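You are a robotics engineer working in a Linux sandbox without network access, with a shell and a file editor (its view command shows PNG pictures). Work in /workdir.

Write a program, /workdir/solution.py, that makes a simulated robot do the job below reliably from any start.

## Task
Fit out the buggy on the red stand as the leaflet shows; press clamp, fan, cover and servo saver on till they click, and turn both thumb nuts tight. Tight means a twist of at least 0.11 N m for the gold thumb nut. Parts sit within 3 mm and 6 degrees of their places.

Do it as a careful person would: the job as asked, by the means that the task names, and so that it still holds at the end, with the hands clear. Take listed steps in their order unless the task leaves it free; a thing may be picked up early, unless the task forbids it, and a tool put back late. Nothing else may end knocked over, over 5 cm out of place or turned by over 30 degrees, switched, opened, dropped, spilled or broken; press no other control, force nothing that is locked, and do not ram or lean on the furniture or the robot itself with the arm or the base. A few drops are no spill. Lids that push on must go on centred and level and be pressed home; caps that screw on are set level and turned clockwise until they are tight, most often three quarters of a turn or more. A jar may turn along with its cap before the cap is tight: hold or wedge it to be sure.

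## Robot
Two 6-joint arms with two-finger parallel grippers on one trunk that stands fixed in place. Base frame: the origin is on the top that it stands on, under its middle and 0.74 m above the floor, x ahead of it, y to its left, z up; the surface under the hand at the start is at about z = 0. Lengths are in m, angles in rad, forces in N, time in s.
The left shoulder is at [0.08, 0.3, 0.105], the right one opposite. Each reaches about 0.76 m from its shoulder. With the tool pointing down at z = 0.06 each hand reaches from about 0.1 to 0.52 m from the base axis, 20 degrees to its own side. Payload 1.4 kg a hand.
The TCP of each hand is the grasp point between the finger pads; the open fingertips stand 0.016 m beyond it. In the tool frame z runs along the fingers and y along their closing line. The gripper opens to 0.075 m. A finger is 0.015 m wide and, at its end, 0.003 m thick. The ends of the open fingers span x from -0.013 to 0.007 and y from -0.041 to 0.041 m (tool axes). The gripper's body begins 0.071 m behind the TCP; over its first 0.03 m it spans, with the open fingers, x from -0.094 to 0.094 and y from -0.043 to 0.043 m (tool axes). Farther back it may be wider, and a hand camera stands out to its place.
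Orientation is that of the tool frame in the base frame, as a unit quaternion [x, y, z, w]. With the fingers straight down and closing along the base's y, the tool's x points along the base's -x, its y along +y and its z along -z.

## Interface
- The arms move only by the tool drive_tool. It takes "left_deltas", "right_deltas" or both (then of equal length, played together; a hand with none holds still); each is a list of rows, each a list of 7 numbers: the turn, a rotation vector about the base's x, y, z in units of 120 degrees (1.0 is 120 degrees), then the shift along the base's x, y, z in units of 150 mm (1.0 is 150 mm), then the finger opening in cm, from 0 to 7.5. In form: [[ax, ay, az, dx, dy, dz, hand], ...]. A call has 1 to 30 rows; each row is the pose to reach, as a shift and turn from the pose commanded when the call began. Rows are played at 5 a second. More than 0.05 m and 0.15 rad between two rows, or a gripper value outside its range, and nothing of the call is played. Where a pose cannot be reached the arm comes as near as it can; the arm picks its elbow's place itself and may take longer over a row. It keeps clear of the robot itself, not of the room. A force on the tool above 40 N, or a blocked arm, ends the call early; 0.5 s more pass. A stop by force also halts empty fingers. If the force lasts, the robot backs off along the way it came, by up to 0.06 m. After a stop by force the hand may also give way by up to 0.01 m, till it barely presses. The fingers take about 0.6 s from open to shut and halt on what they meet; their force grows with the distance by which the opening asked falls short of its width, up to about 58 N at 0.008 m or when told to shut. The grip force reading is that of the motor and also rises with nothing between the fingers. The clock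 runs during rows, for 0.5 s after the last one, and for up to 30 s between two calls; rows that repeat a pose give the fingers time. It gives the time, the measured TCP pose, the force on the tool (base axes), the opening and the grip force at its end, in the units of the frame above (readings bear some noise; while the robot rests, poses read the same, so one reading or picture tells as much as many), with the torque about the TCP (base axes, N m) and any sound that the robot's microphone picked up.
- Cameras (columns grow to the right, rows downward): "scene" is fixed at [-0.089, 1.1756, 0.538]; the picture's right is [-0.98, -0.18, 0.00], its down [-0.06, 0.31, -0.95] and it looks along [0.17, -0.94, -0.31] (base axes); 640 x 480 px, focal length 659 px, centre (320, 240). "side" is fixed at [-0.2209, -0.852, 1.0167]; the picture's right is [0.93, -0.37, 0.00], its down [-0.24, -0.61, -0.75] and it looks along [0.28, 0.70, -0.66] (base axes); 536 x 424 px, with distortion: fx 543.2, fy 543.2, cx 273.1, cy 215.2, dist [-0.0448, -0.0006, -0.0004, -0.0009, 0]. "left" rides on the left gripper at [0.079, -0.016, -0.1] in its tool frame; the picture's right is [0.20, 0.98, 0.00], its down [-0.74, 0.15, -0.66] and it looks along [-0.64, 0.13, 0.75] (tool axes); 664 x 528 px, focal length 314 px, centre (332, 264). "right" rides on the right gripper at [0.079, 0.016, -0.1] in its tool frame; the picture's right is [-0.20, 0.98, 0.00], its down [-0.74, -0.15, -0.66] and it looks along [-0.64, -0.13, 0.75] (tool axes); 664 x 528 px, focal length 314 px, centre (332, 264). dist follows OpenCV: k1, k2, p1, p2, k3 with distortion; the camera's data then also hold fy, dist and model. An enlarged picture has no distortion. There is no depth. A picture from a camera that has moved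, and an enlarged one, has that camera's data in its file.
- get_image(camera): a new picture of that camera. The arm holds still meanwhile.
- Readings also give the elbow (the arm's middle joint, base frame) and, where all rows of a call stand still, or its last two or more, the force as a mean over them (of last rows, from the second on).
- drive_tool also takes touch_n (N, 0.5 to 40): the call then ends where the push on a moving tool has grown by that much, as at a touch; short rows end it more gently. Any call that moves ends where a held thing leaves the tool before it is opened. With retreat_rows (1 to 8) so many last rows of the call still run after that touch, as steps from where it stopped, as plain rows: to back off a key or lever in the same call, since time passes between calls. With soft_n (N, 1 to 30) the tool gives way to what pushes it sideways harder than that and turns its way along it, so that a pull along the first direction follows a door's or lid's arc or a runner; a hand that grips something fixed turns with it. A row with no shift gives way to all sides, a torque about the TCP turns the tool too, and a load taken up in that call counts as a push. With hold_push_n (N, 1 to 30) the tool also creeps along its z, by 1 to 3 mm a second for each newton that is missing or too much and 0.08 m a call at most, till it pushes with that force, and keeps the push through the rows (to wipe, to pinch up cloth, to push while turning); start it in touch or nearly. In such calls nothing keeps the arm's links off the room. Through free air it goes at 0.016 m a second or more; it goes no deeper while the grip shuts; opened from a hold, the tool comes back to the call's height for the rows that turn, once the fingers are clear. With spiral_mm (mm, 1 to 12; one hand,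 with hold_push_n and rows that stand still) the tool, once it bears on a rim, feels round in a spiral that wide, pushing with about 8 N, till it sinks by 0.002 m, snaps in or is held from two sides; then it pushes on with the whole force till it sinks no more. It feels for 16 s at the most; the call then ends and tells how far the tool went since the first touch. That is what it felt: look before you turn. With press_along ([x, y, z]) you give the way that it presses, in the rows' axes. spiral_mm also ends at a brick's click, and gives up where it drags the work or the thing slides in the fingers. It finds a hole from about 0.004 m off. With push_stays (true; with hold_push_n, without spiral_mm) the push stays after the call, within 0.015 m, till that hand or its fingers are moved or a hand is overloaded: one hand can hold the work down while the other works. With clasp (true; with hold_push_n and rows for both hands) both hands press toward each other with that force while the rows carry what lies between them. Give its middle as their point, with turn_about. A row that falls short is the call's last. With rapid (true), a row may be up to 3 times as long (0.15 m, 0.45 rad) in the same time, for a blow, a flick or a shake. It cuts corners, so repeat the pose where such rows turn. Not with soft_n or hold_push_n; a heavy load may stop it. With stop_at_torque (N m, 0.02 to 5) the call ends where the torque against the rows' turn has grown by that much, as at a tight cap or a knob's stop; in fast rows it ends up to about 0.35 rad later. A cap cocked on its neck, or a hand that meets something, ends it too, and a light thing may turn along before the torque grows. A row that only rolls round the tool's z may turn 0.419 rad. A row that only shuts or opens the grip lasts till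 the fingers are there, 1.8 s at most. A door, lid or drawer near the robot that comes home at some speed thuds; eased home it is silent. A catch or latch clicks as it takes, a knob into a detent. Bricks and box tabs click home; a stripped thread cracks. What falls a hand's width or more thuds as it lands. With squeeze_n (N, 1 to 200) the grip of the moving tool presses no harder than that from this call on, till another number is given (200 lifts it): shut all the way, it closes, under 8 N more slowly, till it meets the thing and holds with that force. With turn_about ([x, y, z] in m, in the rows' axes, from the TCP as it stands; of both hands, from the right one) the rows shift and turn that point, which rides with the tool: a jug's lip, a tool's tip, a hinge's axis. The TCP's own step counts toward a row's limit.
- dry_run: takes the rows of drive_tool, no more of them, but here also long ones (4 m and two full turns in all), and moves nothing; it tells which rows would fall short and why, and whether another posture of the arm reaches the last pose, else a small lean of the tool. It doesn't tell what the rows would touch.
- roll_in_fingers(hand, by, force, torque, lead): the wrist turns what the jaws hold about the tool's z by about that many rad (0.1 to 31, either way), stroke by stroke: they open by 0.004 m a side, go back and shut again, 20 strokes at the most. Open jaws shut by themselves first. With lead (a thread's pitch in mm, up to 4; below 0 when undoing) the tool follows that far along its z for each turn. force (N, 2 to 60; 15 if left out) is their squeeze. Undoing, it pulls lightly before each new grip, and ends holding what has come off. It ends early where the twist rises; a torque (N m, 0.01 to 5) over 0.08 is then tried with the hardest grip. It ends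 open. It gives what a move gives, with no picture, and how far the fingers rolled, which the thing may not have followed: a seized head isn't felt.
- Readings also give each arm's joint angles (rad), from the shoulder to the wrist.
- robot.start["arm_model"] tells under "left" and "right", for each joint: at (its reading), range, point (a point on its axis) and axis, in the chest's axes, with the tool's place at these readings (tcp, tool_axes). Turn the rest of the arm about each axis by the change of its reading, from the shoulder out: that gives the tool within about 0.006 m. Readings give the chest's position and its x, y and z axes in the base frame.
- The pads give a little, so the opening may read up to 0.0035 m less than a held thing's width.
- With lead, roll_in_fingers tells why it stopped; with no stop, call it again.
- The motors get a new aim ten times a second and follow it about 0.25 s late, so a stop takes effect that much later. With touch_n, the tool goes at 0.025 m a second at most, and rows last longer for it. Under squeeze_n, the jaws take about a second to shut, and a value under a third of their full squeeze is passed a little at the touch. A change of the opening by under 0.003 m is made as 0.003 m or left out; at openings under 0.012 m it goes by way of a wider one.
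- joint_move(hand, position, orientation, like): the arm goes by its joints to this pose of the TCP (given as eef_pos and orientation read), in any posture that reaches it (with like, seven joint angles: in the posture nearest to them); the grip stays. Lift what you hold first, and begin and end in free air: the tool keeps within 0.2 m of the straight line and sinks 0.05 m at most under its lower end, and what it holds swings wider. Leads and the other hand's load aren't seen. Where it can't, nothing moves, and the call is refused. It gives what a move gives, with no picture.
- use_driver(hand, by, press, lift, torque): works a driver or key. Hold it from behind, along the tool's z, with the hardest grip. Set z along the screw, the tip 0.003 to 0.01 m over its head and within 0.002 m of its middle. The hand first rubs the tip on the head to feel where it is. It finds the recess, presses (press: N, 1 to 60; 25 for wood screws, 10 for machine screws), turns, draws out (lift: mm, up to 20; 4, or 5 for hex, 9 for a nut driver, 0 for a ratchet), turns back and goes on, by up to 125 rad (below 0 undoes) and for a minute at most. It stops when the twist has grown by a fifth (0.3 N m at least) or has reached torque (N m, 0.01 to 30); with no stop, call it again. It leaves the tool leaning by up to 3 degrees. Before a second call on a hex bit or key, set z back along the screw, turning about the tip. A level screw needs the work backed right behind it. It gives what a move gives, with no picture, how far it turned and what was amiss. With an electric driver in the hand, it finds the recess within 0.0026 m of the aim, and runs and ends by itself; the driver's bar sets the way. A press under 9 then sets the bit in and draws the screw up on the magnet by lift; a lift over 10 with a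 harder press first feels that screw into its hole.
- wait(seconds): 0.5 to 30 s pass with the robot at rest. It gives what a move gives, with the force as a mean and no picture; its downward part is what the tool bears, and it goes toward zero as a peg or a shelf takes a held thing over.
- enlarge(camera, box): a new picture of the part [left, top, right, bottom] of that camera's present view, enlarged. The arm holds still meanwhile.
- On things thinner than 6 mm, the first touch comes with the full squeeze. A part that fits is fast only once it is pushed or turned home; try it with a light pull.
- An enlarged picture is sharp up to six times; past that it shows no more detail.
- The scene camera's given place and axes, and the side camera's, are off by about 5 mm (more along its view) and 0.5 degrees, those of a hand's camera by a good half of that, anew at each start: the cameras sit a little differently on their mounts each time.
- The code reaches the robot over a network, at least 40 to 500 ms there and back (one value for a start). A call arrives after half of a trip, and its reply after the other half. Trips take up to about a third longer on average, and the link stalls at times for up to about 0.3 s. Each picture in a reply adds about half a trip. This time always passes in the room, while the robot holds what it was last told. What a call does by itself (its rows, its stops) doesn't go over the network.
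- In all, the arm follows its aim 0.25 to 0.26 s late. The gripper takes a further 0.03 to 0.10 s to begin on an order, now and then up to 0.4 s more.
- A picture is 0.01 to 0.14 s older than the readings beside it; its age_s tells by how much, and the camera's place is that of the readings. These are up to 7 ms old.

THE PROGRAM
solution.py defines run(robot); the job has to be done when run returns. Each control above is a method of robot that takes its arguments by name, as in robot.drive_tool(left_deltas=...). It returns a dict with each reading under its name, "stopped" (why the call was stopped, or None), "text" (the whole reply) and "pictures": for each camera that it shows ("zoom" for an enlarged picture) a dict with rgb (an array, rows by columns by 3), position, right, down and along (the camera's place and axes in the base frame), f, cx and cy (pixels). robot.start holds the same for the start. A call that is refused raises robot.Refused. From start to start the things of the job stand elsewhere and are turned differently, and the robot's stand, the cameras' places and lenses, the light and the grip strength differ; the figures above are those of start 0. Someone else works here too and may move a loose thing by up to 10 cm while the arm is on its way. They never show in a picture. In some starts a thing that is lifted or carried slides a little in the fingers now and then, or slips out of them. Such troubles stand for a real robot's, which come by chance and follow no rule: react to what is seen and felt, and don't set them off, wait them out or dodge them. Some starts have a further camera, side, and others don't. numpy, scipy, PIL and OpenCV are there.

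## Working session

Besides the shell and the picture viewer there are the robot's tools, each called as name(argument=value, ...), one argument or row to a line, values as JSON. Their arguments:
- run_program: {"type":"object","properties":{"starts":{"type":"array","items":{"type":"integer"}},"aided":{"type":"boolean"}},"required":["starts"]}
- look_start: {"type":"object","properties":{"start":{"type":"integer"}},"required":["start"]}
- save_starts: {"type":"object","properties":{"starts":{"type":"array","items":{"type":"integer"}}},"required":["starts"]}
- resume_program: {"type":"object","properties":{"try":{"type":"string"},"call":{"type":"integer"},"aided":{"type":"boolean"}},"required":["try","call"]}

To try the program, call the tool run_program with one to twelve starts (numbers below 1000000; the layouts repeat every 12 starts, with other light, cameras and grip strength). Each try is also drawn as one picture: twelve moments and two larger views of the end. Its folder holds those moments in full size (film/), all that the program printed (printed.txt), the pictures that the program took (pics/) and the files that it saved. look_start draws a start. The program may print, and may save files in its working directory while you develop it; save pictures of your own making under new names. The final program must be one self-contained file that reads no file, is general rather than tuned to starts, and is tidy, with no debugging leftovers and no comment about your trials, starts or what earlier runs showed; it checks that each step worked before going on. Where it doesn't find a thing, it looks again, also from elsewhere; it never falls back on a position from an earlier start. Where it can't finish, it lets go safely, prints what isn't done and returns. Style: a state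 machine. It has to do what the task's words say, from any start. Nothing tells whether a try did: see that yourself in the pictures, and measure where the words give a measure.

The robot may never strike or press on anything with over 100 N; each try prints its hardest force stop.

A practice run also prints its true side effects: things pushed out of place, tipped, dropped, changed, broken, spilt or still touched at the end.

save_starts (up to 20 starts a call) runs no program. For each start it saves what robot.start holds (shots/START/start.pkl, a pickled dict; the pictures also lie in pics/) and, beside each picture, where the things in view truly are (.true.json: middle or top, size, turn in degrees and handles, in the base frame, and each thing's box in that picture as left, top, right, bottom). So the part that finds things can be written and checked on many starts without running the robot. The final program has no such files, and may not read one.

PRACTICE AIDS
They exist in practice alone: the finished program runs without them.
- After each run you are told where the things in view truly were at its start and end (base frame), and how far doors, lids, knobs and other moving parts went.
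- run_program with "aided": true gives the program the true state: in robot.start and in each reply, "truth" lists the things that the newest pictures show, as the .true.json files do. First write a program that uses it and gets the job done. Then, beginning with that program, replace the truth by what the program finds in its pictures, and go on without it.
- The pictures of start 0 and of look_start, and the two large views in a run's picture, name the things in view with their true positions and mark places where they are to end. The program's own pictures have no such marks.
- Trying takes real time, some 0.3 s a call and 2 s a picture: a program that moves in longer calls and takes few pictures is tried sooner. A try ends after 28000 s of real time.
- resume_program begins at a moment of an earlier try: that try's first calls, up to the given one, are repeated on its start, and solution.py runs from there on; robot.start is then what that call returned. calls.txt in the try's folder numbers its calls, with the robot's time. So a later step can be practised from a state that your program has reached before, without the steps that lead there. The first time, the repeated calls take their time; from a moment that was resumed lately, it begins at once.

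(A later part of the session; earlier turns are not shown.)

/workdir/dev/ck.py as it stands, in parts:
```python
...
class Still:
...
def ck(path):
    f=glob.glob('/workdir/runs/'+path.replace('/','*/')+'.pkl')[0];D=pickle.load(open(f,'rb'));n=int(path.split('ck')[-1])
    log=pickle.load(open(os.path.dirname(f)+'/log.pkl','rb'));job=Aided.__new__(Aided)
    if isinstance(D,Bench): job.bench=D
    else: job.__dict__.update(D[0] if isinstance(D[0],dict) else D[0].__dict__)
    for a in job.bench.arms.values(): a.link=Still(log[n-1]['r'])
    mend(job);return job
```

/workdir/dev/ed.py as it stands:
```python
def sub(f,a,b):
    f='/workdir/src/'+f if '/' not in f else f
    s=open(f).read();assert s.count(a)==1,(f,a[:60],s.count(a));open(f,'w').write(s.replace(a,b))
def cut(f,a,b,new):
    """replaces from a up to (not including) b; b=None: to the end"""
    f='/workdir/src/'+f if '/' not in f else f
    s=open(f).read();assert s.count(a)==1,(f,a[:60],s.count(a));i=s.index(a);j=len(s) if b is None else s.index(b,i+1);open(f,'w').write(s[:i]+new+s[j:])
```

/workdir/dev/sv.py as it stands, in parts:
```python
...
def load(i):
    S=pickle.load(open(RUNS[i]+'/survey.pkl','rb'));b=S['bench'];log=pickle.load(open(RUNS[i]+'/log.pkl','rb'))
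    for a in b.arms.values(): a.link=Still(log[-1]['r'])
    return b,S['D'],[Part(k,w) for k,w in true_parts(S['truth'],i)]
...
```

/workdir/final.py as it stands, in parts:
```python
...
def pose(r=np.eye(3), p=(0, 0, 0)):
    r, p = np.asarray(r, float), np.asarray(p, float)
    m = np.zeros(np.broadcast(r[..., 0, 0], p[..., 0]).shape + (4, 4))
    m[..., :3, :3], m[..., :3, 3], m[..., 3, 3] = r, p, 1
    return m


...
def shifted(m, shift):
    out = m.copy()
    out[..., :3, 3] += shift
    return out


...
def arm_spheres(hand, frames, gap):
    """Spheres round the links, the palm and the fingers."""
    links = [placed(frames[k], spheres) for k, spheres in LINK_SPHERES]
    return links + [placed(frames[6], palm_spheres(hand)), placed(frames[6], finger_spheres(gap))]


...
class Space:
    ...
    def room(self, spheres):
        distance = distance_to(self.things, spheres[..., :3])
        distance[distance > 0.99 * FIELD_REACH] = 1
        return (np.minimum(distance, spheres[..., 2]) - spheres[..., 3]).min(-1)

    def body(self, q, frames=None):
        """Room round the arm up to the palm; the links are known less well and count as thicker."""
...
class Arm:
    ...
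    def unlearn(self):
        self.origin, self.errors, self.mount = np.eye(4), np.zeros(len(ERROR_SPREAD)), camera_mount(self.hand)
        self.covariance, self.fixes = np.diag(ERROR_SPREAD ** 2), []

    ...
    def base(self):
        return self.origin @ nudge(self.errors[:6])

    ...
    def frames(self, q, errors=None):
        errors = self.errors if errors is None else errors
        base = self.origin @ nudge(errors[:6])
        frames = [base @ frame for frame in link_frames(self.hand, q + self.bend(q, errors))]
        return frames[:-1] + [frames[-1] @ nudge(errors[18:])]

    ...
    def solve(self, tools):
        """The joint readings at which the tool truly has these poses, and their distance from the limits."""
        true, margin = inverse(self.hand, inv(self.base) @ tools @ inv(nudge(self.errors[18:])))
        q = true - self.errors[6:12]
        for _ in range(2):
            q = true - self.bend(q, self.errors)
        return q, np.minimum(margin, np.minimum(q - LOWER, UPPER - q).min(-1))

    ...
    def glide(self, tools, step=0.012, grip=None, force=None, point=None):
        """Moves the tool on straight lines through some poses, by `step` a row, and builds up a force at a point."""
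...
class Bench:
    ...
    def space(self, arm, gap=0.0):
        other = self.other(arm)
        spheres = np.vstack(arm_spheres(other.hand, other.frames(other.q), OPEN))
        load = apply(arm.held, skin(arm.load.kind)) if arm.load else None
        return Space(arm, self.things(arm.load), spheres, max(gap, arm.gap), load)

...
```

```bash
cd /workdir; cat runs/054_start145/calls.txt; sed -n 140,175p src/s10_finder.py; sed -n 1,72p src/s7_grasps.py; grep -n "class Space" -A135 src/s5_planning.py
```

```text
1 3.5 s drive_tool
2 34.6 s wait
            sight = arm.look()
            record = Record(sight.views[0], sight.camera, bench.screens(sight.camera, sight.views[0], arm, sight.q))
            score, where = buggy_guess(record, bench.table.within_reach, bench.random)
            note('buggy guess', arm.hand, score, where[:2, 3] * 1000, yaw_of(where) / DEG)  # DEV
            if score > 0.14:
                return arm, where
    raise Trouble('the buggy is not to be seen')


def under_buggy(points):
    return (np.abs(points[..., :2]) < BUGGY.high[:2] + 0.02).all(-1)


@functools.cache
def patterns(kind, fallen):
    """One pattern for each way that a part can lie. Unless it has fallen it is upright; only the clamp may also be on its end."""
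    rests = kind.rests if fallen else kind.rests[:1 + (kind is CLAMP)]
    return [Pattern(kind.shape, rest, kind.turns) for k, rest in enumerate(rests)
            if not ((rest @ kind.alike)[:, 2, :3] @ rests[:k, 2, :3].T > 0.99).any()]


def clearness(camera, lens, screened, points):
    """How well points show in a picture, from 0 to 1."""
    seen = apply(inv(camera), points)
    steepness = (camera[2, 3] - points[:, 2]) / norm(seen)
    return (1 - lens.pick(screened, lens.project(seen), 1)) * np.clip(2.4 - 4 * norm(seen), 0, 1) * (0.6 + 0.4 * steepness)


def best_view(bench, arms, points, worth, distances, elevations, margin=0.03):
    """The arm and the posture from which the most of some points show, and the worth of those that do."""
    targets, choices = bench.random.choice(points, 200, p=worth / worth.sum()), [(0, 0, None, None)]
    for arm in arms:
        for q in free_views(bench, arm, targets, distances, elevations, margin, 60):
            camera = arm.tool(q) @ arm.mount
            gain = worth @ clearness(camera, SMALL_LENS, bench.screens(camera, SMALL_LENS, arm, q), points)
            choices.append((gain / (4 + joint_span(q - arm.q)), gain, arm, q))
from s6_arm import *  # DEV

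# ----------------------------------------------------------------------------------------------------------------------
# What is known of the bench, and the choice of grasps
# ----------------------------------------------------------------------------------------------------------------------
TIP = np.array([0.0005, 0, FINGERTIP])
SWINGS = pose(p=TIP) @ pose(rot(1, np.array([-26, 26]) * DEG)) @ pose(p=-TIP)   # how far a load may turn in the fingers
PARKED = {hand: np.array([0.9 * SIDE[hand], -0.3, 1.2, 1.3, 0, 0]) for hand in HANDS}


class Part:
    def __init__(self, kind, where):
        self.kind, self.where, self.seat, self.detours, self.confirmed = kind, where, None, 0, False

    @property
    def thing(self):
        return self.kind.shape, self.where

    @property
    def middle(self):
        return apply(self.where, self.kind.shape.middle)

    @property
    def rests(self):
        """The ways in which it may be laid down: none of them farther from upright than it is."""
        return self.kind.rests[self.kind.rests[:, 2, 2] > min(self.where[2, 2] - 0.15, 0.9)]


class Bench:
    """The arms and all things round them, in the frame that the buggy has at first."""

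    def __init__(self, arms):
        self.arms, self.parts, self.buggy, self.table = arms, [], None, None
        self.random = np.random.default_rng(0)

    def fixtures(self):
        feet = [(ARM_FOOT, arm.base @ pose(p=arm_base(hand) * (1, 1, 0))) for hand, arm in self.arms.items()]
        return [(BUGGY, self.buggy)] * (self.buggy is not None) + [(MAST, self.arms['left'].base), *feet]

    def shift_buggy(self, where):
        """Takes the buggy, with what has been fitted to it, to be elsewhere."""
        shift, self.buggy = where @ inv(self.buggy), where
        for part in self.parts:
            if part.seat is not None:
                part.where, part.seat = shift @ part.where, shift @ part.seat

    def things(self, without=None):
        return self.fixtures() + [self.table.clutter] + [part.thing for part in self.parts if part is not without]

    def screens(self, camera, lens, arm=None, q=None):
        """The pixels of a picture that known things take up. A hand's camera is given with its arm and that arm's posture."""
        things = [(shape, inv(camera) @ where) for shape, where in self.fixtures() + [part.thing for part in self.parts]]
        spheres = [arm_spheres(other.hand, other.frames(other.q), OPEN) for other in self.arms.values() if other is not arm]
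        if arm:
            spheres.append(arm_spheres(arm.hand, arm.frames(q), 0)[:2])
            things.append((hand_shape(round(arm.gap / MM)), inv(arm.mount)))
        return lens.cover(things, placed(inv(camera), np.vstack(sum(spheres, []))))

    def other(self, arm):
        return next(other for other in self.arms.values() if other is not arm)

    def space(self, arm, gap=0.0):
        other = self.other(arm)
        spheres = np.vstack(arm_spheres(other.hand, other.frames(other.q), OPEN))
        load = apply(arm.held, skin(arm.load.kind)) if arm.load else None
        return Space(arm, self.things(arm.load), spheres, max(gap, arm.gap), load)

    def park(self, arm):
        if joint_span(arm.q - PARKED[arm.hand]) > 0.04:
            self.move(arm, PARKED[arm.hand])

    def travel(self, arm, q, gap=None):
69:class Space:
70-    """Tells how much room an arm has in given postures, with its fingers and what they hold."""
71-
72-    def __init__(self, arm, things, other, gap, load=None):
73-        self.arm, self.things, self.other, self.gap, self.outline = arm, things, other, gap, FINGER_POINTS
74-        self.load = None if load is None else np.c_[load, np.zeros(len(load))]
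75-
76-    def room(self, spheres):
77-        distance = distance_to(self.things, spheres[..., :3])
78-        distance[distance > 0.99 * FIELD_REACH] = 1
79-        return (np.minimum(distance, spheres[..., 2]) - spheres[..., 3]).min(-1)
80-
81-    def body(self, q, frames=None):
82-        """Room round the arm up to the palm; the links are known less well and count as thicker."""
83-        frames = frames or self.arm.frames(q)
84-        upper, fore, wrist, neck, palm, fingers = arm_spheres(self.arm.hand, frames, self.gap)
85-        ahead = ((frames[4] - frames[0])[..., :3, 3] * frames[0][..., :3, 0]).sum(-1)
86-        links, outer = np.concatenate([fore, wrist, neck], -2), np.concatenate([palm, fingers], -2)
87-        gaps = [self.room(palm), self.room(links) - 0.006, self.room(upper[..., 2:, :]) - 0.006,
88-                1.5 * (own_room(self.arm.hand, q, self.gap) - self.arm.shyness), sphere_gap(outer, upper),
89-                sphere_gap(outer, fore) - 0.004, sphere_gap(np.concatenate([upper, links, outer], -2), self.other) - 0.02,
90-                ahead - 0.03]
91-        return np.min(gaps, 0)
92-
93-    def fingers(self, tools, gap=None, things=None):
94-        """Room round the fingers themselves, the table left aside."""
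95-        cloud = finger_cloud(self.gap if gap is None else gap, self.outline)
96-        return distance_to(self.things if things is None else things, apply(tools, cloud), 0.02).min(-1)
97-
98-    def all(self, q):
99-        """Room for travelling."""
100-        frames = self.arm.frames(q)
101-        room = np.minimum(self.body(q, frames), self.room(placed(frames[6], finger_spheres(self.gap))) + 0.003)
102-        if self.load is not None:
103-            load = placed(frames[6], self.load)
104-            links = np.concatenate([placed(frames[k], spheres) for k, spheres in LINK_SPHERES[:2]], -2)
105-            room = np.min([room, self.room(load), sphere_gap(load, self.other) - 0.01, sphere_gap(load, links)], 0)
106-        return room
107-
108-    def clear_way(self, a, b, ends, margin):
109-        """Whether the straight way between two postures is free; near the ends of the trip less room will do."""
110-        q = np.linspace(a, b, int(joint_span(b - a) / 0.012) + 2)
111-        need = np.min([np.minimum(margin, room - 0.001 + 0.2 * joint_span(q - end)) for end, room in ends], 0)
112-        return all((self.all(q[k::4]) >= need[k::4]).all() for k in (2, 0, 1, 3) if len(q) > k)
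113-
114-    def route(self, start, goal):
115-        """Postures that lead from start to goal with as much room as is easily had; None if there is no way."""
116-        ends = list(zip((start, goal), self.all(np.array([start, goal]))))
117-        if self.clear_way(start, goal, ends, 0.022):
118-            return [start, goal]
119-        for margin, tries in ((0.022, 150), (0.014, 250), (0.008, 800)):
120-            way = self.joined([self.climbs(q, ends, margin) for q in (start, goal)], ends, margin, tries)
121-            if way:
122-                return self.shortened(way, ends, margin)
123-        return None
124-
125-    def climbs(self, q, ends, margin):
126-        """The ways from a posture straight up to several heights, as far as they are free."""
127-        ways = [[q]]
128-        for higher, reach in zip(*self.arm.solve(pose(p=Z * [[0.03], [0.07], [0.12]]) @ self.arm.tool(q))):
129-            if reach < 0.01 or not self.clear_way(ways[-1][-1], higher, ends, margin):
130-                break
131-            ways.append(ways[-1] + [higher])
132-        return ways
133-
134-    def joined(self, trees, ends, margin, tries):
135-        """Grows two trees of ways till they meet."""
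136-        for out, back in sorted(itertools.product(*trees), key=lambda pair: len(pair[0] + pair[1])):
137-            if self.clear_way(out[-1], back[-1], ends, margin):
138-                return out + back[::-1]
139-        (start, _), (goal, _) = ends
140-        random = np.random.default_rng(tries)
141-        for count in range(tries):
142-            grown, other = trees[count % 2], trees[1 - count % 2]
143-            centre = grown[random.integers(len(grown))][-1] if count % 3 else start + random.random() * (goal - start)
144-            aim = centre + (0, -0.15, 0, 0, 0, 0) + random.normal(size=6) * random.uniform(0.05, 0.3 + count / 600)
145-            aim = np.clip(aim, LOWER + 0.02, UPPER - 0.02)
146-            branch = min(grown, key=lambda path: joint_span(path[-1] - aim))
147-            if self.all(aim[None])[0] < margin or not self.clear_way(branch[-1], aim, ends, margin):
148-                continue
149-            grown.append(branch + [aim])
150-            for path in sorted(other, key=lambda path: joint_span(path[-1] - aim))[:2]:
151-                if self.clear_way(aim, path[-1], ends, margin):
152-                    way = grown[-1] + path[::-1]
153-                    return way[::-1] if count % 2 else way
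154-        return None
155-
156-    def careful_route(self, start, goal, risks):
157-        """Like a route, but it keeps the load level and takes it where `risks` of the postures are low."""
158-        ends, random = list(zip((start, goal), self.all(np.array([start, goal])))), np.random.default_rng(0)
159-        tools = between(*self.arm.tool(np.array([start, goal])), random.random(2500))
160-        tools[:, :3, :3] = rot(2, random.normal(0, 1.2, len(tools))) @ tools[:, :3, :3]
161-        tools[:, :2, 3] += random.normal(0, 0.13, (len(tools), 2)) * random.random((len(tools), 1)) ** 0.5
162-        tools[:, 2, 3] += 0.05 + 0.13 * random.random(len(tools)) ** 2 - apply(tools, self.load[:, :3])[..., 2].min(1)
163-        q, reach = self.arm.solve(tools)
164-        q = q[reach > 0.05][:1000]
165-        climbs = [way[-1] for end in (start, goal) for way in self.climbs(end, ends, 0.02)[1:]]
166-        way = self.cheapest_way(np.vstack([start, goal, *climbs, q[self.all(q) > 0.02]]), ends, risks, 2)
167-        if way is None:
168-            return None
169-        stops = [a + share * (b - a) for a, b in zip(way, way[1:]) for share in (0, 1 / 3, 2 / 3)]
170-        return self.cheapest_way(np.vstack([start, goal, *stops[1:]]), ends, risks, 8, len(stops)) or way
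171-
172-    def cheapest_way(self, nodes, ends, risks, samples, neighbours=14):
173-        """The least risky free way from the first posture to the second over some others."""
174-        spans = joint_span(nodes[:, None] - nodes)
175-        ranks = spans.argsort(1).argsort(1)
176-        ranks[:2] //= 4
177-        a, b = np.nonzero(np.triu(np.minimum(ranks, ranks.T) <= neighbours, 1))
178-        shares = (np.arange(samples)[:, None, None] + 0.5) / samples
179-        costs, free = np.zeros_like(spans), {}
180-        costs[a, b] = 0.08 + spans[a, b] * np.mean([risks(q) for q in nodes[a] + shares * (nodes[b] - nodes[a])], 0)
181-        for _ in range(60):
182-            onward, path = csgraph.dijkstra(csr_matrix(costs), False, 1, True)[1], [0]
183-            while onward[path[-1]] >= 0:
184-                path.append(onward[path[-1]])
185-            legs = [tuple(sorted(leg)) for leg in zip(path, path[1:])]
186-            for leg in set(legs) - set(free):
187-                free[leg] = self.clear_way(*nodes[list(leg)], ends, 0.018)
188-                costs[leg] *= free[leg]
189-            if all(map(free.get, legs)):
190-                return list(nodes[path]) if legs else None
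191-        return None
192-
193-    def shortened(self, way, ends, margin):
194-        short = [way[0]]
195-        while len(way) > 1:
196-            k = next(k for k in range(len(way) - 1, 0, -1) if k == 1 or self.clear_way(way[0], way[k], ends, margin))
197-            way = way[k:]
198-            short.append(way[0])
199-        return short
200-
201-
202-def joint_span(change):
203-    """About how far the hand travels for a change of the joints."""
204-    return norm(change * (0.45, 0.45, 0.35, 0.27, 0.18, 0.12))
```

View /workdir/runs/054_start145/film.png

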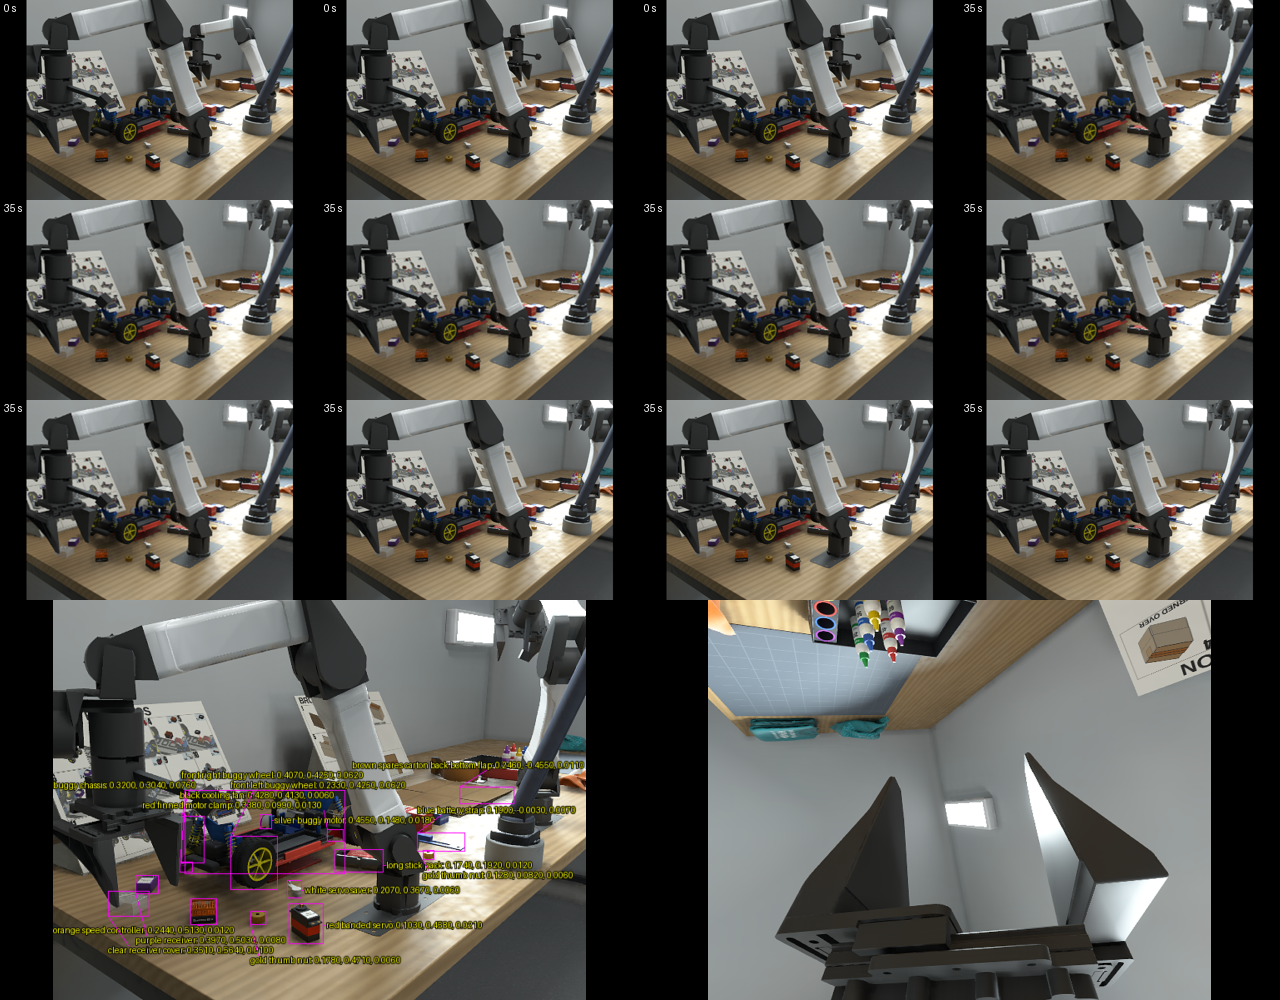

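```bash
cd /workdir; cat dev/ck.py; cat > /tmp/t1.py <<'E'
import sys; sys.path.insert(0,'dev'); sys.path.insert(0,'src')
from ck import *
job=ck('054_start145/ck2')
from s11_job import *
b=job.bench
for h,a in b.arms.items():
    print(h,a.q,a.tool(a.q)[:3,3], a.base[:3,3])
a=b.arms['left']
sp=b.space(a,OPEN)
print(sp.all(a.q[None]), sp.body(a.q[None]))
fr=a.frames(a.q[None])
for nm,s in zip('upper fore wrist neck palm fingers'.split(),arm_spheres('left',fr,OPEN)):
    print(nm, sp.room(s))
tool=a.tool(a.q)
for dz in (0.01,0.02,0.03,0.05,0.07,0.12):
    q,r=a.solve((pose(p=Z*dz)@tool)[None]); print(dz,r,sp.all(q))
E
python /tmp/t1.py
```

```text
"""offline loading of a checkpoint: ck('025/ck376') -> job-like object with a still link"""
from r import *
class Still:
    def __init__(s,state): s.state=state;s.clicks=s.calls=0
def ck(path):
    f=glob.glob('/workdir/runs/'+path.replace('/','*/')+'.pkl')[0];D=pickle.load(open(f,'rb'));n=int(path.split('ck')[-1])
    log=pickle.load(open(os.path.dirname(f)+'/log.pkl','rb'));job=Aided.__new__(Aided)
    if isinstance(D,Bench): job.bench=D
    else: job.__dict__.update(D[0] if isinstance(D[0],dict) else D[0].__dict__)
    for a in job.bench.arms.values(): a.link=Still(log[n-1]['r'])
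    mend(job);return job
left [1.0812 0.3829 1.4205 1.3333 0.0041 1.0789] [0.1916 0.6279 0.1112] [0. 0. 0.]
right [-0.909  -0.3108  1.199   1.2999  0.0002 -0.003 ] [ 0.2209 -0.5068  0.3825] [0. 0. 0.]
[-0.01] [0.0626]
upper [-0.0259]
fore [0.3039]
wrist [0.2358]
neck [0.1838]
palm [0.0626]
fingers [-0.013]
0.01 [0.1626] [-0.01]
0.02 [0.1218] [-0.0029]
0.03 [0.08] [0.0071]
0.05 [-0.007] [0.0271]
0.07 [-0.1004] [0.0351]
0.12 [-0.4097] [0.0267]
```

```bash
cd /workdir; cat > /tmp/t2.py <<'E'
import pickle,glob,numpy as np
for f in sorted(glob.glob('shots/*/start.pkl'),key=lambda s:int(s.split('/')[1])):
    s=pickle.load(open(f,'rb'))
    print(f,np.round(s['left_eef_pos'],3),np.round(s['right_eef_pos'],3))
E
python /tmp/t2.py | head -60; sed -n 1,68p src/s5_planning.py
```

```text
shots/0/start.pkl [0.398 0.294 0.12 ] [ 0.395 -0.295  0.125]
shots/1/start.pkl [0.187 0.625 0.116] [ 0.398 -0.295  0.121]
shots/2/start.pkl [0.399 0.295 0.116] [ 0.399 -0.295  0.121]
shots/3/start.pkl [0.396 0.294 0.124] [ 0.396 -0.296  0.123]
shots/4/start.pkl [0.395 0.295 0.116] [ 0.398 -0.295  0.121]
shots/5/start.pkl [0.398 0.294 0.117] [ 0.398 -0.295  0.122]
shots/6/start.pkl [0.4   0.294 0.117] [ 0.398 -0.295  0.121]
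shots/7/start.pkl [0.397 0.294 0.115] [ 0.399 -0.295  0.121]
shots/8/start.pkl [0.397 0.295 0.116] [ 0.398 -0.295  0.121]
shots/9/start.pkl [0.399 0.294 0.117] [ 0.398 -0.295  0.122]
shots/10/start.pkl [0.398 0.295 0.118] [ 0.396 -0.295  0.123]
shots/11/start.pkl [0.398 0.295 0.126] [ 0.397 -0.295  0.126]
shots/12/start.pkl [0.399 0.294 0.12 ] [ 0.395 -0.295  0.125]
shots/14/start.pkl [0.399 0.295 0.116] [ 0.399 -0.295  0.121]
shots/15/start.pkl [0.396 0.294 0.124] [ 0.396 -0.296  0.123]
shots/16/start.pkl [0.395 0.295 0.116] [ 0.399 -0.295  0.121]
shots/17/start.pkl [0.398 0.294 0.116] [ 0.398 -0.295  0.122]
shots/18/start.pkl [0.4   0.294 0.117] [ 0.398 -0.295  0.12 ]
shots/19/start.pkl [0.397 0.294 0.115] [ 0.399 -0.295  0.121]
shots/20/start.pkl [0.397 0.295 0.115] [ 0.398 -0.294  0.121]
shots/21/start.pkl [0.399 0.294 0.117] [ 0.398 -0.295  0.122]
shots/22/start.pkl [0.398 0.294 0.118] [ 0.396 -0.295  0.123]
shots/23/start.pkl [0.398 0.295 0.126] [ 0.397 -0.295  0.126]
shots/24/start.pkl [0.399 0.294 0.12 ] [ 0.395 -0.295  0.125]
shots/26/start.pkl [0.398 0.295 0.116] [ 0.399 -0.295  0.121]
shots/27/start.pkl [0.396 0.294 0.124] [ 0.396 -0.296  0.122]
shots/28/start.pkl [0.395 0.295 0.116] [ 0.399 -0.295  0.121]
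shots/29/start.pkl [0.398 0.294 0.117] [ 0.398 -0.295  0.122]
shots/30/start.pkl [0.4   0.294 0.117] [ 0.398 -0.295  0.12 ]
shots/31/start.pkl [0.397 0.294 0.115] [ 0.399 -0.295  0.121]
from s3_models import *  # DEV
from s4_vision import *  # DEV

# ----------------------------------------------------------------------------------------------------------------------
# Room for the arms
# ----------------------------------------------------------------------------------------------------------------------
def distance_to(things, points, reach=FIELD_REACH):
    """Distance of points from the nearest of some (shape, pose) pairs, up to reach."""
    columns = np.ascontiguousarray(points.reshape(-1, 3).T)
    distance = np.full(columns.shape[1], reach)
    places, lows, highs = map(np.array, zip(*[(where, shape.low, shape.high) for shape, where in things]))
    middles = np.einsum('kij,kj->ki', places[:, :3, :3], lows + highs) / 2 + places[:, :3, 3]
    halves = np.einsum('kij,kj->ki', np.abs(places[:, :3, :3]), highs - lows) / 2 + reach
    for k in np.nonzero(((middles + halves > columns.min(1)) & (middles - halves < columns.max(1))).all(1))[0]:
        near = np.nonzero((np.abs(columns - middles[k, :, None]) < halves[k, :, None]).all(0))[0]
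        if len(near):
            local = places[k, :3, :3].T @ (columns.take(near, 1) - places[k, :3, 3:])
            distance[near] = np.minimum(distance[near], things[k][0].distance(local))
    return distance.reshape(points.shape[:-1])


def placed(frames, spheres):
    """Spheres given in a frame, for each of a stack of such frames."""
    centres = apply(frames, spheres[:, :3])
    return np.concatenate([centres, np.broadcast_to(spheres[:, 3:], centres.shape[:-1] + (1,))], -1)


def sphere_gap(a, b):
    """The least gap between many spheres and some others, for each of a stack; gaps over 0.1 are not told apart."""
    a = np.ascontiguousarray(np.swapaxes(a, -1, -2), np.float32)
    if b.ndim == 2:
        stack = (*range(a.ndim - 2), -1)
        outside = np.maximum(a[..., :3, :].min(stack) - b[:, :3], b[:, :3] - a[..., :3, :].max(stack))
        b = b[norm(np.maximum(outside, 0)) < 0.2]
    b = np.float32(b)
    squares = -2 * b[..., :3] @ a[..., :3, :] + (a[..., :3, :] ** 2).sum(-2, keepdims=True) + norm(b[..., :3])[..., None] ** 2
    return ((np.sqrt(np.abs(squares)) - b[..., 3:]).min(-2, initial=1) - a[..., 3, :]).min(-1)


def finger_cloud(gap, points=FINGER_POINTS):
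    one = points + Y * gap / 2
    return np.vstack([one, one * (1, -1, 1)])


@functools.lru_cache(maxsize=40)
def finger_spheres(gap):
    rows = [((0, 2, 12), (0, 6, -14), 9), ((-14, 4, -2), (-24, 6, -14), 9), ((-4, 10, -28), (-34, 10, -28), 15),
            ((-6, 14, -54), (-80, 14, -60), 20)]
    one = np.vstack([beads(*row) for row in rows]) + (0, gap / 2, 0, 0)
    return np.vstack([one, one * (1, -1, 1, 1)])


def arm_spheres(hand, frames, gap):
    """Spheres round the links, the palm and the fingers."""
    links = [placed(frames[k], spheres) for k, spheres in LINK_SPHERES]
    return links + [placed(frames[6], palm_spheres(hand)), placed(frames[6], finger_spheres(gap))]


def own_room(hand, q, gap):
    """How far a posture is from those that the robot refuses, as it keeps well off its own body."""
    frames = link_frames(hand, q)
    upper, _, wrist, _, palm, _ = arm_spheres(hand, frames, 0)
    fingers = placed(frames[6], np.pad(finger_cloud(gap, FINGER_EDGES), ((0, 0), (0, 1))))
    spheres = np.concatenate([wrist - (0, 0, 0, 0.011), palm - (0, 0, 0, 0.005), fingers + (0, 0, 0, 0.001)], -2)
    return np.minimum((distance_to(KEEP_OUT, spheres[..., :3]) - spheres[..., 3]).min(-1),
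                      sphere_gap(spheres, np.concatenate([upper, placed(frames[0], SHOULDER)], -2)))
```

```bash
cd /workdir; sed -n 1,175p src/s11_job.py; grep -n "def follow" -A32 src/s6_arm.py
```

```text
from s10_finder import *  # DEV
import devlog  # DEV

# ----------------------------------------------------------------------------------------------------------------------
# The job, as a state machine: each state is a method that returns the next one
# ----------------------------------------------------------------------------------------------------------------------
STEPS = [(kind, seat) for kind in KIT for seat in kind.seats]
MOST_SETBACKS, MOST_CALLS, MOST_RAKINGS = 10, 2600, 8
MISHAPS = (Trouble, ArithmeticError, LookupError, ValueError)


class Job:
    def __init__(self, link):
        self.link, self.bench = link, Bench({hand: Arm(link, hand) for hand in HANDS})
        self.step, self.setbacks, self.rakings, self.clicks = 0, 0, 0, 0
        self.finder, self.rounds, self.wanted, self.raked_from, self.placed = None, 0, [MOTOR], [], False
        self.part, self.hand, self.holds, self.stuck, self.pushed, self.trouble, self.unsurveyed = [None] * 7

    def run(self, state):
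        while state:
            state = self.attempt(state)

    def attempt(self, state):
        try:
            return state()
        except MISHAPS as trouble:
            note('TROUBLE', trouble if isinstance(trouble, Trouble) else __import__('traceback').format_exc())  # DEV
            self.link.tell(f'setback, as {trouble}')
            self.trouble, self.setbacks = trouble, self.setbacks + 1
            self.unsurveyed = state if state in (self.locate, self.survey) else None
            return self.recover if self.setbacks <= MOST_SETBACKS and self.link.calls < MOST_CALLS else self.give_up

    def loose(self, kind):
        return [part for part in self.bench.parts if part.kind is kind and part.seat is None]

    def fitted(self, kind):
        return sum(part.kind is kind and part.seat is not None for part in self.bench.parts)

    def options(self, part, seat=None):
        """Each arm's grasps of a part where it lies, or on a seat."""
        return [Options(self.bench.planned_space(arm, part), part.kind, part.where if seat is None else seat, seat is not None)
                for arm in self.bench.arms.values()]

    def seat_options(self, part):
        return self.options(part, self.bench.buggy @ part.kind.seats[self.fitted(part.kind)])

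    # Getting to know the bench

    def locate(self):
        """Finds the buggy, and by it where each hand truly is."""
        bench = self.bench
        bench.table, bench.buggy = Table(np.eye(4)), None
        for arm in bench.arms.values():
            arm.unlearn()
        first, buggy = find_buggy(bench)
        for arm in bench.arms.values():
            arm.origin = inv(buggy)
        bench.table, bench.buggy = Table(inv(buggy)), np.eye(4)
        sights = list(calibrate(bench, first, 5))
        bench.other(first).origin, bench.table = first.base, Table(first.base)
        note('base off', step_of(devlog.LINK.chassis @ first.base) * 1000)  # DEV
        self.finder = Finder(bench)
        for sight in itertools.chain(sights, calibrate(bench, bench.other(first), 5)):
            self.finder.keep(sight)
        bench.table.account_for(BUGGY, np.eye(4), 0.02)
        return self.survey

    def relocate(self):
        """Looks how the buggy sits on its stand, once it seems to have been shoved."""
        self.trouble = None
        for arm in self.bench.arms.values():
            if follow_buggy(self.bench, arm):
                break
        return self.choose

    def survey(self):
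        """Looks all over the table."""
        for _ in range(16):
            if not self.finder.explore(60):
                break
        self.finder.trim()
        return self.search

    def search(self):
        """Follows up what the pictures suggest, and takes more of them while parts are missing."""
        self.finder.follow_up(max(0.35 - 0.04 * self.rounds, 0.15), 1 + self.rounds // 2, max(PROOF - 0.04 * self.rounds, 0.18))
        note('missing', [kind.name for kind in self.finder.missing()])  # DEV
        if not set(self.finder.missing()) & set(KIT if self.rounds < 4 and self.step == 0 else self.wanted):
            self.rounds = 0
            if not self.finder.missing():
                self.finder.forget()
            return self.choose
        self.rounds += 1
        if self.rounds > 10:
            self.trouble = Trouble('not all parts can be found')
            return self.give_up
        for _ in range(3):
            self.finder.explore(0, 1 + 0.8 * self.rounds)
        return self.search

    # Choosing what to do next

    def choose(self):
        """Goes for the next part of the leaflet. The nuts have to be within the fingers' reach while the strap is still loose."""
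        if self.step == len(STEPS):
            return self.finish
        if isinstance(self.trouble, Shoved):
            return self.relocate
        kind = STEPS[self.step][0]
        self.wanted = [NUT, STRAP] if kind is STRAP else [kind]
        if set(self.wanted) & set(self.finder.missing()):
            return self.search
        for part in sum(map(self.loose, self.wanted), [])[:None if kind is STRAP else 1]:
            self.part, self.hand, picks = part, None, self.options(part)
            bearable = WORST_HOLD + 4 * (len(part.rests) > 1) + 0.25 * len(self.raked_from)
            hard = min(cheapest(pick.costs, pick.hold)[0] for pick in picks) > bearable
            if hard and part.kind is not STRAP and not self.fitted(STRAP) and self.rakings < MOST_RAKINGS:
                self.stuck, self.wanted = part, self.wanted + [STRAP]
                return self.free if self.loose(STRAP) else self.search
        move = next_move(self.bench, part, picks, self.seat_options(part))[1]
        if move is None:
            self.bench.table.shave(part.middle)
            self.rakings -= 1
            raise Trouble(f'there is no way to take the {kind.name}')
        return self.begin(part, move)

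    def free(self):
        """Goes for the strap to rake a part into the open, or first for a neighbour that is in the way of that."""
        stuck, strap = self.stuck, self.loose(STRAP)[0]
        self.rakings += 1
        cost, move = rake_move(self.bench, stuck, self.raked_from, strap, self.options(strap))
        note('rake', stuck.kind.name, stuck.middle * 1000, cost)  # DEV
        if cost > HARD_RAKING:
            gaps = {part: distance_to([part.thing], apply(stuck.where, skin(stuck.kind)), 0.1).min()
                    for part in self.bench.parts if part.seat is None and part.detours < 3 and part not in (stuck, strap)}
            for part in sorted((part for part in gaps if gaps[part] < 0.09), key=gaps.get):
                clearing_cost, clearing = staged_move(self.bench, part, first_holds(part, self.options(part)),
                                                      self.seat_options(part), [stuck.middle])
                if clearing_cost < cost:
                    return self.begin(part, clearing)
        if move is None:
            self.rakings = MOST_RAKINGS
            return self.choose
        return self.begin(strap, move)

    def begin(self, part, move):
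        self.part, self.holds, self.hand = part, move, Hand(self.bench, move[0].arm)
        part.detours = 0 if isinstance(move[1], Sweep) or move[1].seated else part.detours + 1
        first, last = self.holds  # DEV
        note('MOVE', part.kind.name, first.arm.hand, first.cost, np.arccos(min(1, -first.tool[2, 2])) / DEG, '>', last.cost, np.arccos(min(1, -last.tool[2, 2])) / DEG, 'seat' if getattr(last, 'seated', 0) else last.where[:3, 3] * 1000, getattr(last, 'shift', 0) * 1000, 'tip', apply(first.grasp, TIP) * 1000, 'w', first.width * 1000)  # DEV
        return self.take

    # Moving and fitting parts

    def take(self):
        self.hand.grab(self.part, self.holds[0])
        self.hand.lift(self.holds[0])
        goal = self.holds[1]
        return self.rake if isinstance(goal, Sweep) else self.seat if goal.seated else self.put_down

    def put_down(self):
        self.hand.put_down(self.holds[1])
        return self.follow if self.pushed else self.choose

    def rake(self):
        sweep = self.holds[1]
        self.hand.go(shifted(sweep.tool, sweep.loaded_way[-1]))
        self.pushed, start = sweep.pushed, sweep.pushed.middle
        self.hand.rake(sweep)
        self.raked_from += [start, start + sweep.shift]
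        return self.set_aside

    def set_aside(self):
        """Finds a free place for what the hand holds."""
        space, away = self.bench.planned_space(self.hand.arm, self.part), [self.pushed.middle] if self.pushed else []
213:    def follow(self, way, grip=None, push=0, **options):
214-        """Moves through postures, leading each joint by as much as its friction makes it trail."""
215-        lead, commands = np.clip(self.commanded - self.q - self.offset(self.q) - self.push, -JOINT_LAG, JOINT_LAG), []
216-        for a, b in zip([self.q, *way], way):
217-            lead = np.clip(lead + 4 * (b - a), -JOINT_LAG, JOINT_LAG)
218-            commands.append(b + 0.9 * lead + self.offset(b))
219-        pushes, self.push = np.linspace(self.push, push + np.zeros(6), len(way) + 1)[1:], push + np.zeros(6)
220-        self.play(commands + pushes, grip, **options)
221-
222-    def glide(self, tools, step=0.012, grip=None, force=None, point=None):
223-        """Moves the tool on straight lines through some poses, by `step` a row, and builds up a force at a point."""
224-        way = []
225-        for a, b in zip([self.tool(), *tools], tools):
226-            distance, angle = apart(a, b)
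227-            way += list(between(a, b, np.linspace(0, 1, int(max(distance, 0.15 * angle) / step) + 2)[1:]))
228-        way = self.solve(np.array(way))[0]
229-        self.follow(way, grip, 0 if force is None else self.bearing(way[-1], force, point))
230-
231-    def settle(self, tool, tolerance, tries=3):
232-        """Works the joints through their friction till the tool has a pose; its height may be twice as far off.
233-
234-        After so many tries it goes on only while the tool is far off.
235-        """
236-        goal = self.solve(tool)[0]
237-        for allowed in [tolerance] * tries + [tolerance + 0.0012] * 3:
238-            q, here = self.q, self.tool()
239-            if norm((here - tool)[:3, 3] * (1, 1, 0.5)) < allowed and apart(here, tool)[1] < 15 * allowed:
240-                return
241-            sign, off = np.sign(goal - q), np.abs(goal - q) * JOINT_LEVERS > 0.0003
242-            first = np.where(off, q + self.offset(q) + 0.6 * sign * JOINT_LAG, self.commanded)
243-            last = np.where(off, goal + self.offset(q) + 0.85 * sign * JOINT_LAG, self.commanded)
244-            self.play(np.linspace(first, last, 3))
245-            moved = (self.q - q) * sign > 0.001
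```

```bash
cd /workdir; sed -n 175,420p src/s11_job.py; cat dev/stub.py
```

```text
        space, away = self.bench.planned_space(self.hand.arm, self.part), [self.pushed.middle] if self.pushed else []
        move = staged_move(self.bench, self.part, [(space, self.holds[0])], self.seat_options(self.part), away)[1]
        if move is None:
            raise Trouble(f'there is no free place for the {self.part.kind.name}')
        self.holds = move
        note('aside', move[1].cost, move[1].where[:3, 3] * 1000)  # DEV
        return self.put_down

    def follow(self):
        """Looks where a part has been pushed to."""
        part, self.pushed = self.pushed, None
        self.look_for(part)
        return self.choose

    def look_for(self, part):
        self.bench.parts.remove(part)
        self.finder.fallen.add(part.kind)
        self.finder.forget(part.middle)
        self.finder.inspect(part.kind, part.where)
        for found in self.loose(part.kind):
            found.confirmed = norm(found.middle - part.middle) < 0.004

    def seat(self):
        self.clicks = self.link.clicks
        self.hand.seat(self.holds[1], self.setbacks < 3)
        return self.release

    def release(self):
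        hold = self.holds[1]
        self.part.where, self.placed = hold.where, True
        self.hand.leave(hold.gap, hold.open_way)
        return self.tighten if self.part.kind is NUT else self.check

    def retake(self):
        """Takes hold again of a part that has not gone home."""
        hold = copy.copy(self.holds[1])
        hold.where, hold.grasp = self.part.where, shifted(hold.grasp, Z * self.part.kind.drop)
        hold.tool = hold.where @ hold.grasp
        self.holds = hold, self.holds[1]
        try:
            self.hand.grab(self.part, hold)
        except Lost:
            return self.check
        if self.hand.comes_off():
            self.placed = False
            self.hand.carry([shifted(self.holds[1].where, offset) for offset in hold.loaded_way], 0.008)
            return self.seat
        if self.part.kind.button is not None:
            self.hand.press(self.clicks)
        return self.release

    def tighten(self):
        arcs = {arm: turning_arc(self.bench.planned_space(arm, self.part), self.part.where) for arm in self.bench.arms.values()}
        arm = max(arcs, key=lambda arm: len(arcs[arm]) + 8 * (arm is self.hand.arm))
        self.hand = Hand(self.bench, arm)
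        if len(arcs[arm]) < 5 or not self.hand.tighten(arcs[arm]):
            raise Trouble('the thumb nut does not get tight')
        return self.check

    def check(self):
        """Looks whether the part lies on its seat; where it does not seem to, looks once more from elsewhere."""
        bench, arm, part, seat = self.bench, self.hand.arm, self.part, self.holds[1].where
        clicked = part.kind.button is not None and self.link.clicks > self.clicks
        for again in (False, True):
            for q in free_views(bench, arm, [part.middle], [0.16, 0.2], [50, 65], 0.03, 1) if again else ():
                bench.travel(arm, q, OPEN)
            sight = arm.look([None, zoom_on(arm, corners_round(part.kind, seat, 0.02))])
            fit_buggy(bench, sight)
            fit = fit_placed(bench, sight, part, seat)
            versus(part, part.where)  # DEV
            home = is_home(part.kind, part.where, seat)
            if clicked or home and fit.score > (0.5 if again else 0.7):
                part.where = part.where if home else seat
                return self.advance
        if fit.score < 0.4:
            raise Lost(f'the {part.kind.name} is not on its seat')
        raise Trouble(f'the {part.kind.name} has not gone home')

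    def advance(self):
        self.link.tell(f'the {self.part.kind.name} is fitted')
        self.part.seat, self.hand, self.part, self.placed = self.holds[1].where, None, None, False
        self.step, self.setbacks, self.rakings, self.raked_from = self.step + 1, 0, 0, []
        for arm in self.bench.arms.values():
            arm.take_heart()
        return self.choose

    # Setbacks and the end

    def recover(self):
        """Gets the hand clear, lays aside what it still holds, and looks anew for a part that is lost."""
        if self.unsurveyed:
            return self.unsurveyed
        hand, part = self.hand, self.part
        if hand:
            hand.arm.failures.append(hand.arm.tool())
            if hand.arm.load and hand.grips(self.holds[0]) and not self.placed:
                hand.back_off()
                return self.set_aside
            if hand.arm.load and not self.placed:
                part.where = resting(part.kind, hand.where)
            hand.let_go(self.holds[0].gap)
        if self.placed and not isinstance(self.trouble, Lost):
            return self.tighten if part.kind is NUT else self.retake
        self.hand, self.part, self.placed = None, None, False
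        if part:
            self.look_for(part)
        return self.follow if self.pushed else self.choose

    def give_up(self):
        """Tells what is not done, and lays down what is still in the hand."""
        self.link.tell(f'giving up, as {self.trouble}; not fitted: ' + ', '.join(kind.name for kind, _ in STEPS[self.step:]))
        if self.hand:
            with contextlib.suppress(*MISHAPS):
                if self.hand.arm.load and not self.placed:
                    self.hand.back_off()
                    self.set_aside()
                    self.hand.put_down(self.holds[1])
            with contextlib.suppress(*MISHAPS):
                self.hand.let_go(self.holds[0].gap)
        return self.finish

    def finish(self):
        for arm in self.bench.arms.values():
            with contextlib.suppress(*MISHAPS):
                self.bench.park(arm)
        self.link.tell(f'{self.step} of {len(STEPS)} parts are fitted')
        note('FINISHED')  # DEV
        return None


def run(robot):
    job = Job(Link(robot))
    job.run(job.locate)
import sys;sys.path.insert(0,'/workdir/dev')
from r import *
def run(robot): go_on(robot,limit=3300,troubles=10)
```

```bash
cd /workdir; cat > /tmp/e.py <<'E'
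import sys; sys.path.insert(0,'/workdir/dev')
from ed import *
sub('s11_job.py','''        """Finds the buggy, and by it where each hand truly is."""
''','''        """Lifts the hands over all that may lie on the table, finds the buggy, and by it where each hand truly is."""
''')
sub('s11_job.py','''            arm.unlearn()
''','''            arm.unlearn()
            if bench.space(arm, OPEN).all(arm.q[None])[0] < 0.005:
                arm.glide([shifted(arm.tool(), Z * 0.025)])
''')
E
python /tmp/e.py; cat > /tmp/t3.py <<'E'
import sys; sys.path.insert(0,'dev'); sys.path.insert(0,'src')
from ck import *
job=ck('054_start145/ck2')
from s11_job import *
import pickle,glob
b=job.bench
for n in range(12):
    s=pickle.load(open(f'shots/{n}/start.pkl','rb'))
    for h,a in b.arms.items():
        a.link=Still(s)
    for h,a in b.arms.items():
        sp=b.space(a,OPEN)
        q,r=a.solve(shifted(a.tool(),Z*0.025)[None])
        print(n,h,sp.all(a.q[None]).round(4),r.round(3),sp.all(q).round(4),(q-a.q).round(2))
E
python /tmp/t3.py; cat dev/r.py | head -80
```

```text
0 left [-0.0142] [0.033] [-0.0031] [[ 0.    0.01 -0.12  0.11 -0.    0.  ]]
0 right [-0.0139] [-0.019] [-0.003] [[ 0.    0.02 -0.12  0.11  0.    0.  ]]
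1 left [-0.01] [0.101] [0.0064] [[ 0.    0.01 -0.11  0.1  -0.    0.  ]]
1 right [-0.0168] [0.007] [-0.0058] [[ 0.    0.01 -0.12  0.11  0.    0.  ]]
2 left [-0.0165] [0.047] [-0.0052] [[-0.    0.01 -0.12  0.1  -0.   -0.  ]]
2 right [-0.0168] [0.009] [-0.0058] [[-0.    0.01 -0.12  0.11  0.   -0.  ]]
3 left [-0.0122] [0.005] [-0.0013] [[-0.    0.01 -0.12  0.11  0.   -0.  ]]
3 right [-0.0157] [-0.008] [-0.0047] [[-0.    0.01 -0.12  0.11  0.   -0.  ]]
4 left [-0.0164] [0.037] [-0.0051] [[-0.    0.01 -0.12  0.1   0.   -0.  ]]
4 right [-0.0163] [0.008] [-0.0053] [[ 0.    0.01 -0.12  0.11  0.    0.  ]]
5 left [-0.0162] [0.042] [-0.0049] [[ 0.    0.01 -0.12  0.1  -0.    0.  ]]
5 right [-0.0165] [0.001] [-0.0055] [[-0.    0.01 -0.12  0.11  0.   -0.  ]]
6 left [-0.0164] [0.047] [-0.0052] [[-0.    0.01 -0.12  0.1  -0.   -0.  ]]
6 right [-0.0173] [0.005] [-0.0062] [[ 0.    0.01 -0.12  0.11  0.    0.  ]]
7 left [-0.0168] [0.047] [-0.0055] [[ 0.    0.01 -0.11  0.1  -0.    0.  ]]
7 right [-0.0169] [0.01] [-0.0059] [[-0.    0.01 -0.12  0.11  0.   -0.  ]]
8 left [-0.0172] [0.042] [-0.0059] [[-0.    0.01 -0.12  0.1   0.   -0.  ]]
8 right [-0.0169] [0.005] [-0.0058] [[ 0.    0.01 -0.12  0.11 -0.    0.  ]]
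9 left [-0.0159] [0.048] [-0.0047] [[ 0.    0.01 -0.12  0.1  -0.    0.  ]]
9 right [-0.0157] [0.002] [-0.0047] [[-0.    0.01 -0.12  0.11  0.   -0.  ]]
10 left [-0.0156] [0.04] [-0.0044] [[-0.    0.01 -0.12  0.11 -0.   -0.  ]]
10 right [-0.0152] [-0.008] [-0.0043] [[ 0.    0.02 -0.12  0.11  0.    0.  ]]
11 left [-0.0118] [-0.001] [-0.0008] [[ 0.    0.02 -0.12  0.11 -0.    0.  ]]
11 right [-0.0168] [-0.034] [-0.0061] [[-0.    0.02 -0.13  0.11  0.   -0.  ]]
"""experiment runner: logging link, checkpoints, aided survey"""
import zlib,sys,os,pickle,time,copyreg,glob,traceback
sys.path[:0]=['/workdir/src','/workdir/dev']
import devlog
from s10_finder import *
from devtruth import *
from f1 import BB
from x import true_parts
np.set_printoptions(precision=4,suppress=True,linewidth=170)
def kind_named(n): return next(k for k in KIT if k.name==n)
copyreg.pickle(Kind,lambda k:(kind_named,(k.name,)))
def rebuild(c,d):
    o=c.__new__(c);o.__dict__.update(d);return o
copyreg.pickle(Table,lambda t:(rebuild,(Table,{k:v for k,v in vars(t).items() if k!='clutter'})))
def unzipped(d):
    d=dict(d);d['colours']=np.frombuffer(zlib.decompress(d['colours']),np.int32).reshape(d['size'][::-1]);return rebuild(Record,d)
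copyreg.pickle(Record,lambda r:(unzipped,({**vars(r),'colours':zlib.compress(r.colours.tobytes(),1)},)))
copyreg.pickle(type(BUGGY),lambda x:(the_buggy,()))
def the_buggy(): return BUGGY
def start_no(): return int(os.getcwd().split('start')[-1])
def nolink(): return None
class LogLink(Link):
    limit=1500
    def __init__(s,robot,n=0):
        super().__init__(robot);s.start=start_no();s.log=[None]*n;s.seen={};s.truth=None;s.chassis=BB(start_no());s.take(robot.start)
        devlog.LINK=s;devlog.F=open('out.txt','w');devlog.T0=time.time()
    def __reduce__(s): return nolink,()
    def take(s,r):
        if r.get('truth'):
            s.truth=r['truth']
            for t in s.truth:
                if kind_of(t): s.seen[t['name'],tuple(t['centre']) if 'gold' in t['name'] else 0]=t
                if t['name']=='buggy chassis': s.chassis=flat(*t['centre'][:2],0,(t['yaw']+90)*DEG)@flat(0,-.009)
    def call(s,name,**k):
        if time.time()-devlog.T0>s.limit: raise TimeoutError('dev limit')
        t=time.time();r=super().call(name,**k);s.take(r)
        s.log.append(dict(n=len(s.log)+1,name=name,args=k,r={a:b for a,b in r.items() if a!='pictures'},dt=time.time()-t))
        if r.get('heard') or r.get('stopped'): note('   HEARD',r.get('heard'),r.get('stopped'))
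        if 'out of reach' in r['text']: note('   REACH',r['text'].split('as far as the arm can')[1].split('\n')[0])
        return r
    def save(s): pickle.dump(s.log,open('log.pkl','wb'))
def checkpoint(L,state,tag=''):
    L.call('wait',seconds=.5);pickle.dump(state,open(f'ck{len(L.log)}.pkl','wb'));note('CHECKPOINT',tag)
def restore(robot,path):
    n=int(path.split('ck')[-1]);L=LogLink(robot,n);b=pickle.load(open(glob.glob('/workdir/runs/'+path.replace('/','*/')+'.pkl')[0],'rb'))
    for a in getattr(b,'bench',b).arms.values(): a.link=L
    return L,b
def opts(b,p,where,seated=False): return [Options(b.planned_space(a,p),p.kind,where,seated) for a in b.arms.values()]
def lean(h): return round(np.degrees(np.arccos(min(1,-h.tool[2,2]))))
from s11_job import *
class Aided(Job):
    stop=None;marks=('choose','seat')
    def attempt(s,state):
        n=state.__name__
        s.troubles-=n=='recover'
        if n=='give_up' or s.troubles<0 or n=='search' and s.rounds>6 or s.stop and s.stop(s,n): checkpoint(devlog.LINK,(s.__dict__,n),f'{n} {s.step}');return None
        if n in s.marks and not getattr(s,'resumed',0): checkpoint(devlog.LINK,(s.__dict__,n),f'{n} {s.step}')
        s.resumed=0;return super().attempt(state)
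def mend(job):
    """attributes that older checkpoints lack"""
    for k,v in dict(link=devlog.LINK,placed=False,clicks=0,rakings=0,wanted=[MOTOR],stuck=None,pushed=None,trouble=None,unsurveyed=None,raked_from=[]).items(): job.__dict__.setdefault(k,v)
    for a in job.bench.arms.values(): a.__dict__.setdefault('failures',[]);a.__dict__.setdefault('shyness',.005)
    if getattr(job,'finder',None): job.finder.__dict__.setdefault('fallen',set())
    for p in job.bench.parts: p.__dict__.setdefault('detours',0);p.__dict__.setdefault('confirmed',False)
    if isinstance(job.bench.buggy,list): job.bench.buggy=np.eye(4)
    t=job.bench.table;t.__dict__.setdefault('shaves',np.zeros(t.bare.shape,int))
    if not hasattr(t,'beyond'): t.beyond=np.zeros_like(t.bare);t.trim();t.lean_back()
def go_on(robot,path=None,stop=None,cls=Aided,step=None,limit=1500,troubles=6,profile=False):
    """runs the job from a checkpoint ('013/ck45') or from the start"""
    if path:
        n=int(path.split('ck')[-1]);L=LogLink(robot,n);D=pickle.load(open(glob.glob('/workdir/runs/'+path.replace('/','*/')+'.pkl')[0],'rb'))
        if isinstance(D,Bench): job=cls.__new__(cls);job.bench=D;job.step=job.setbacks=0;name='choose'
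        else: job=cls.__new__(cls);job.__dict__.update(D[0] if isinstance(D[0],dict) else D[0].__dict__);name=D[1]
        for a in job.bench.arms.values(): a.link=L
        job.resumed=1;mend(job);job.link=L
        if step is not None: job.step=step
    else: L=LogLink(robot);job=cls(L);name='locate'
    cls.stop=staticmethod(stop) if stop else None;L.limit=limit;job.troubles=troubles;cv2.setNumThreads(1)
    if profile:
        import cProfile;pr=cProfile.Profile();pr.enable()
```

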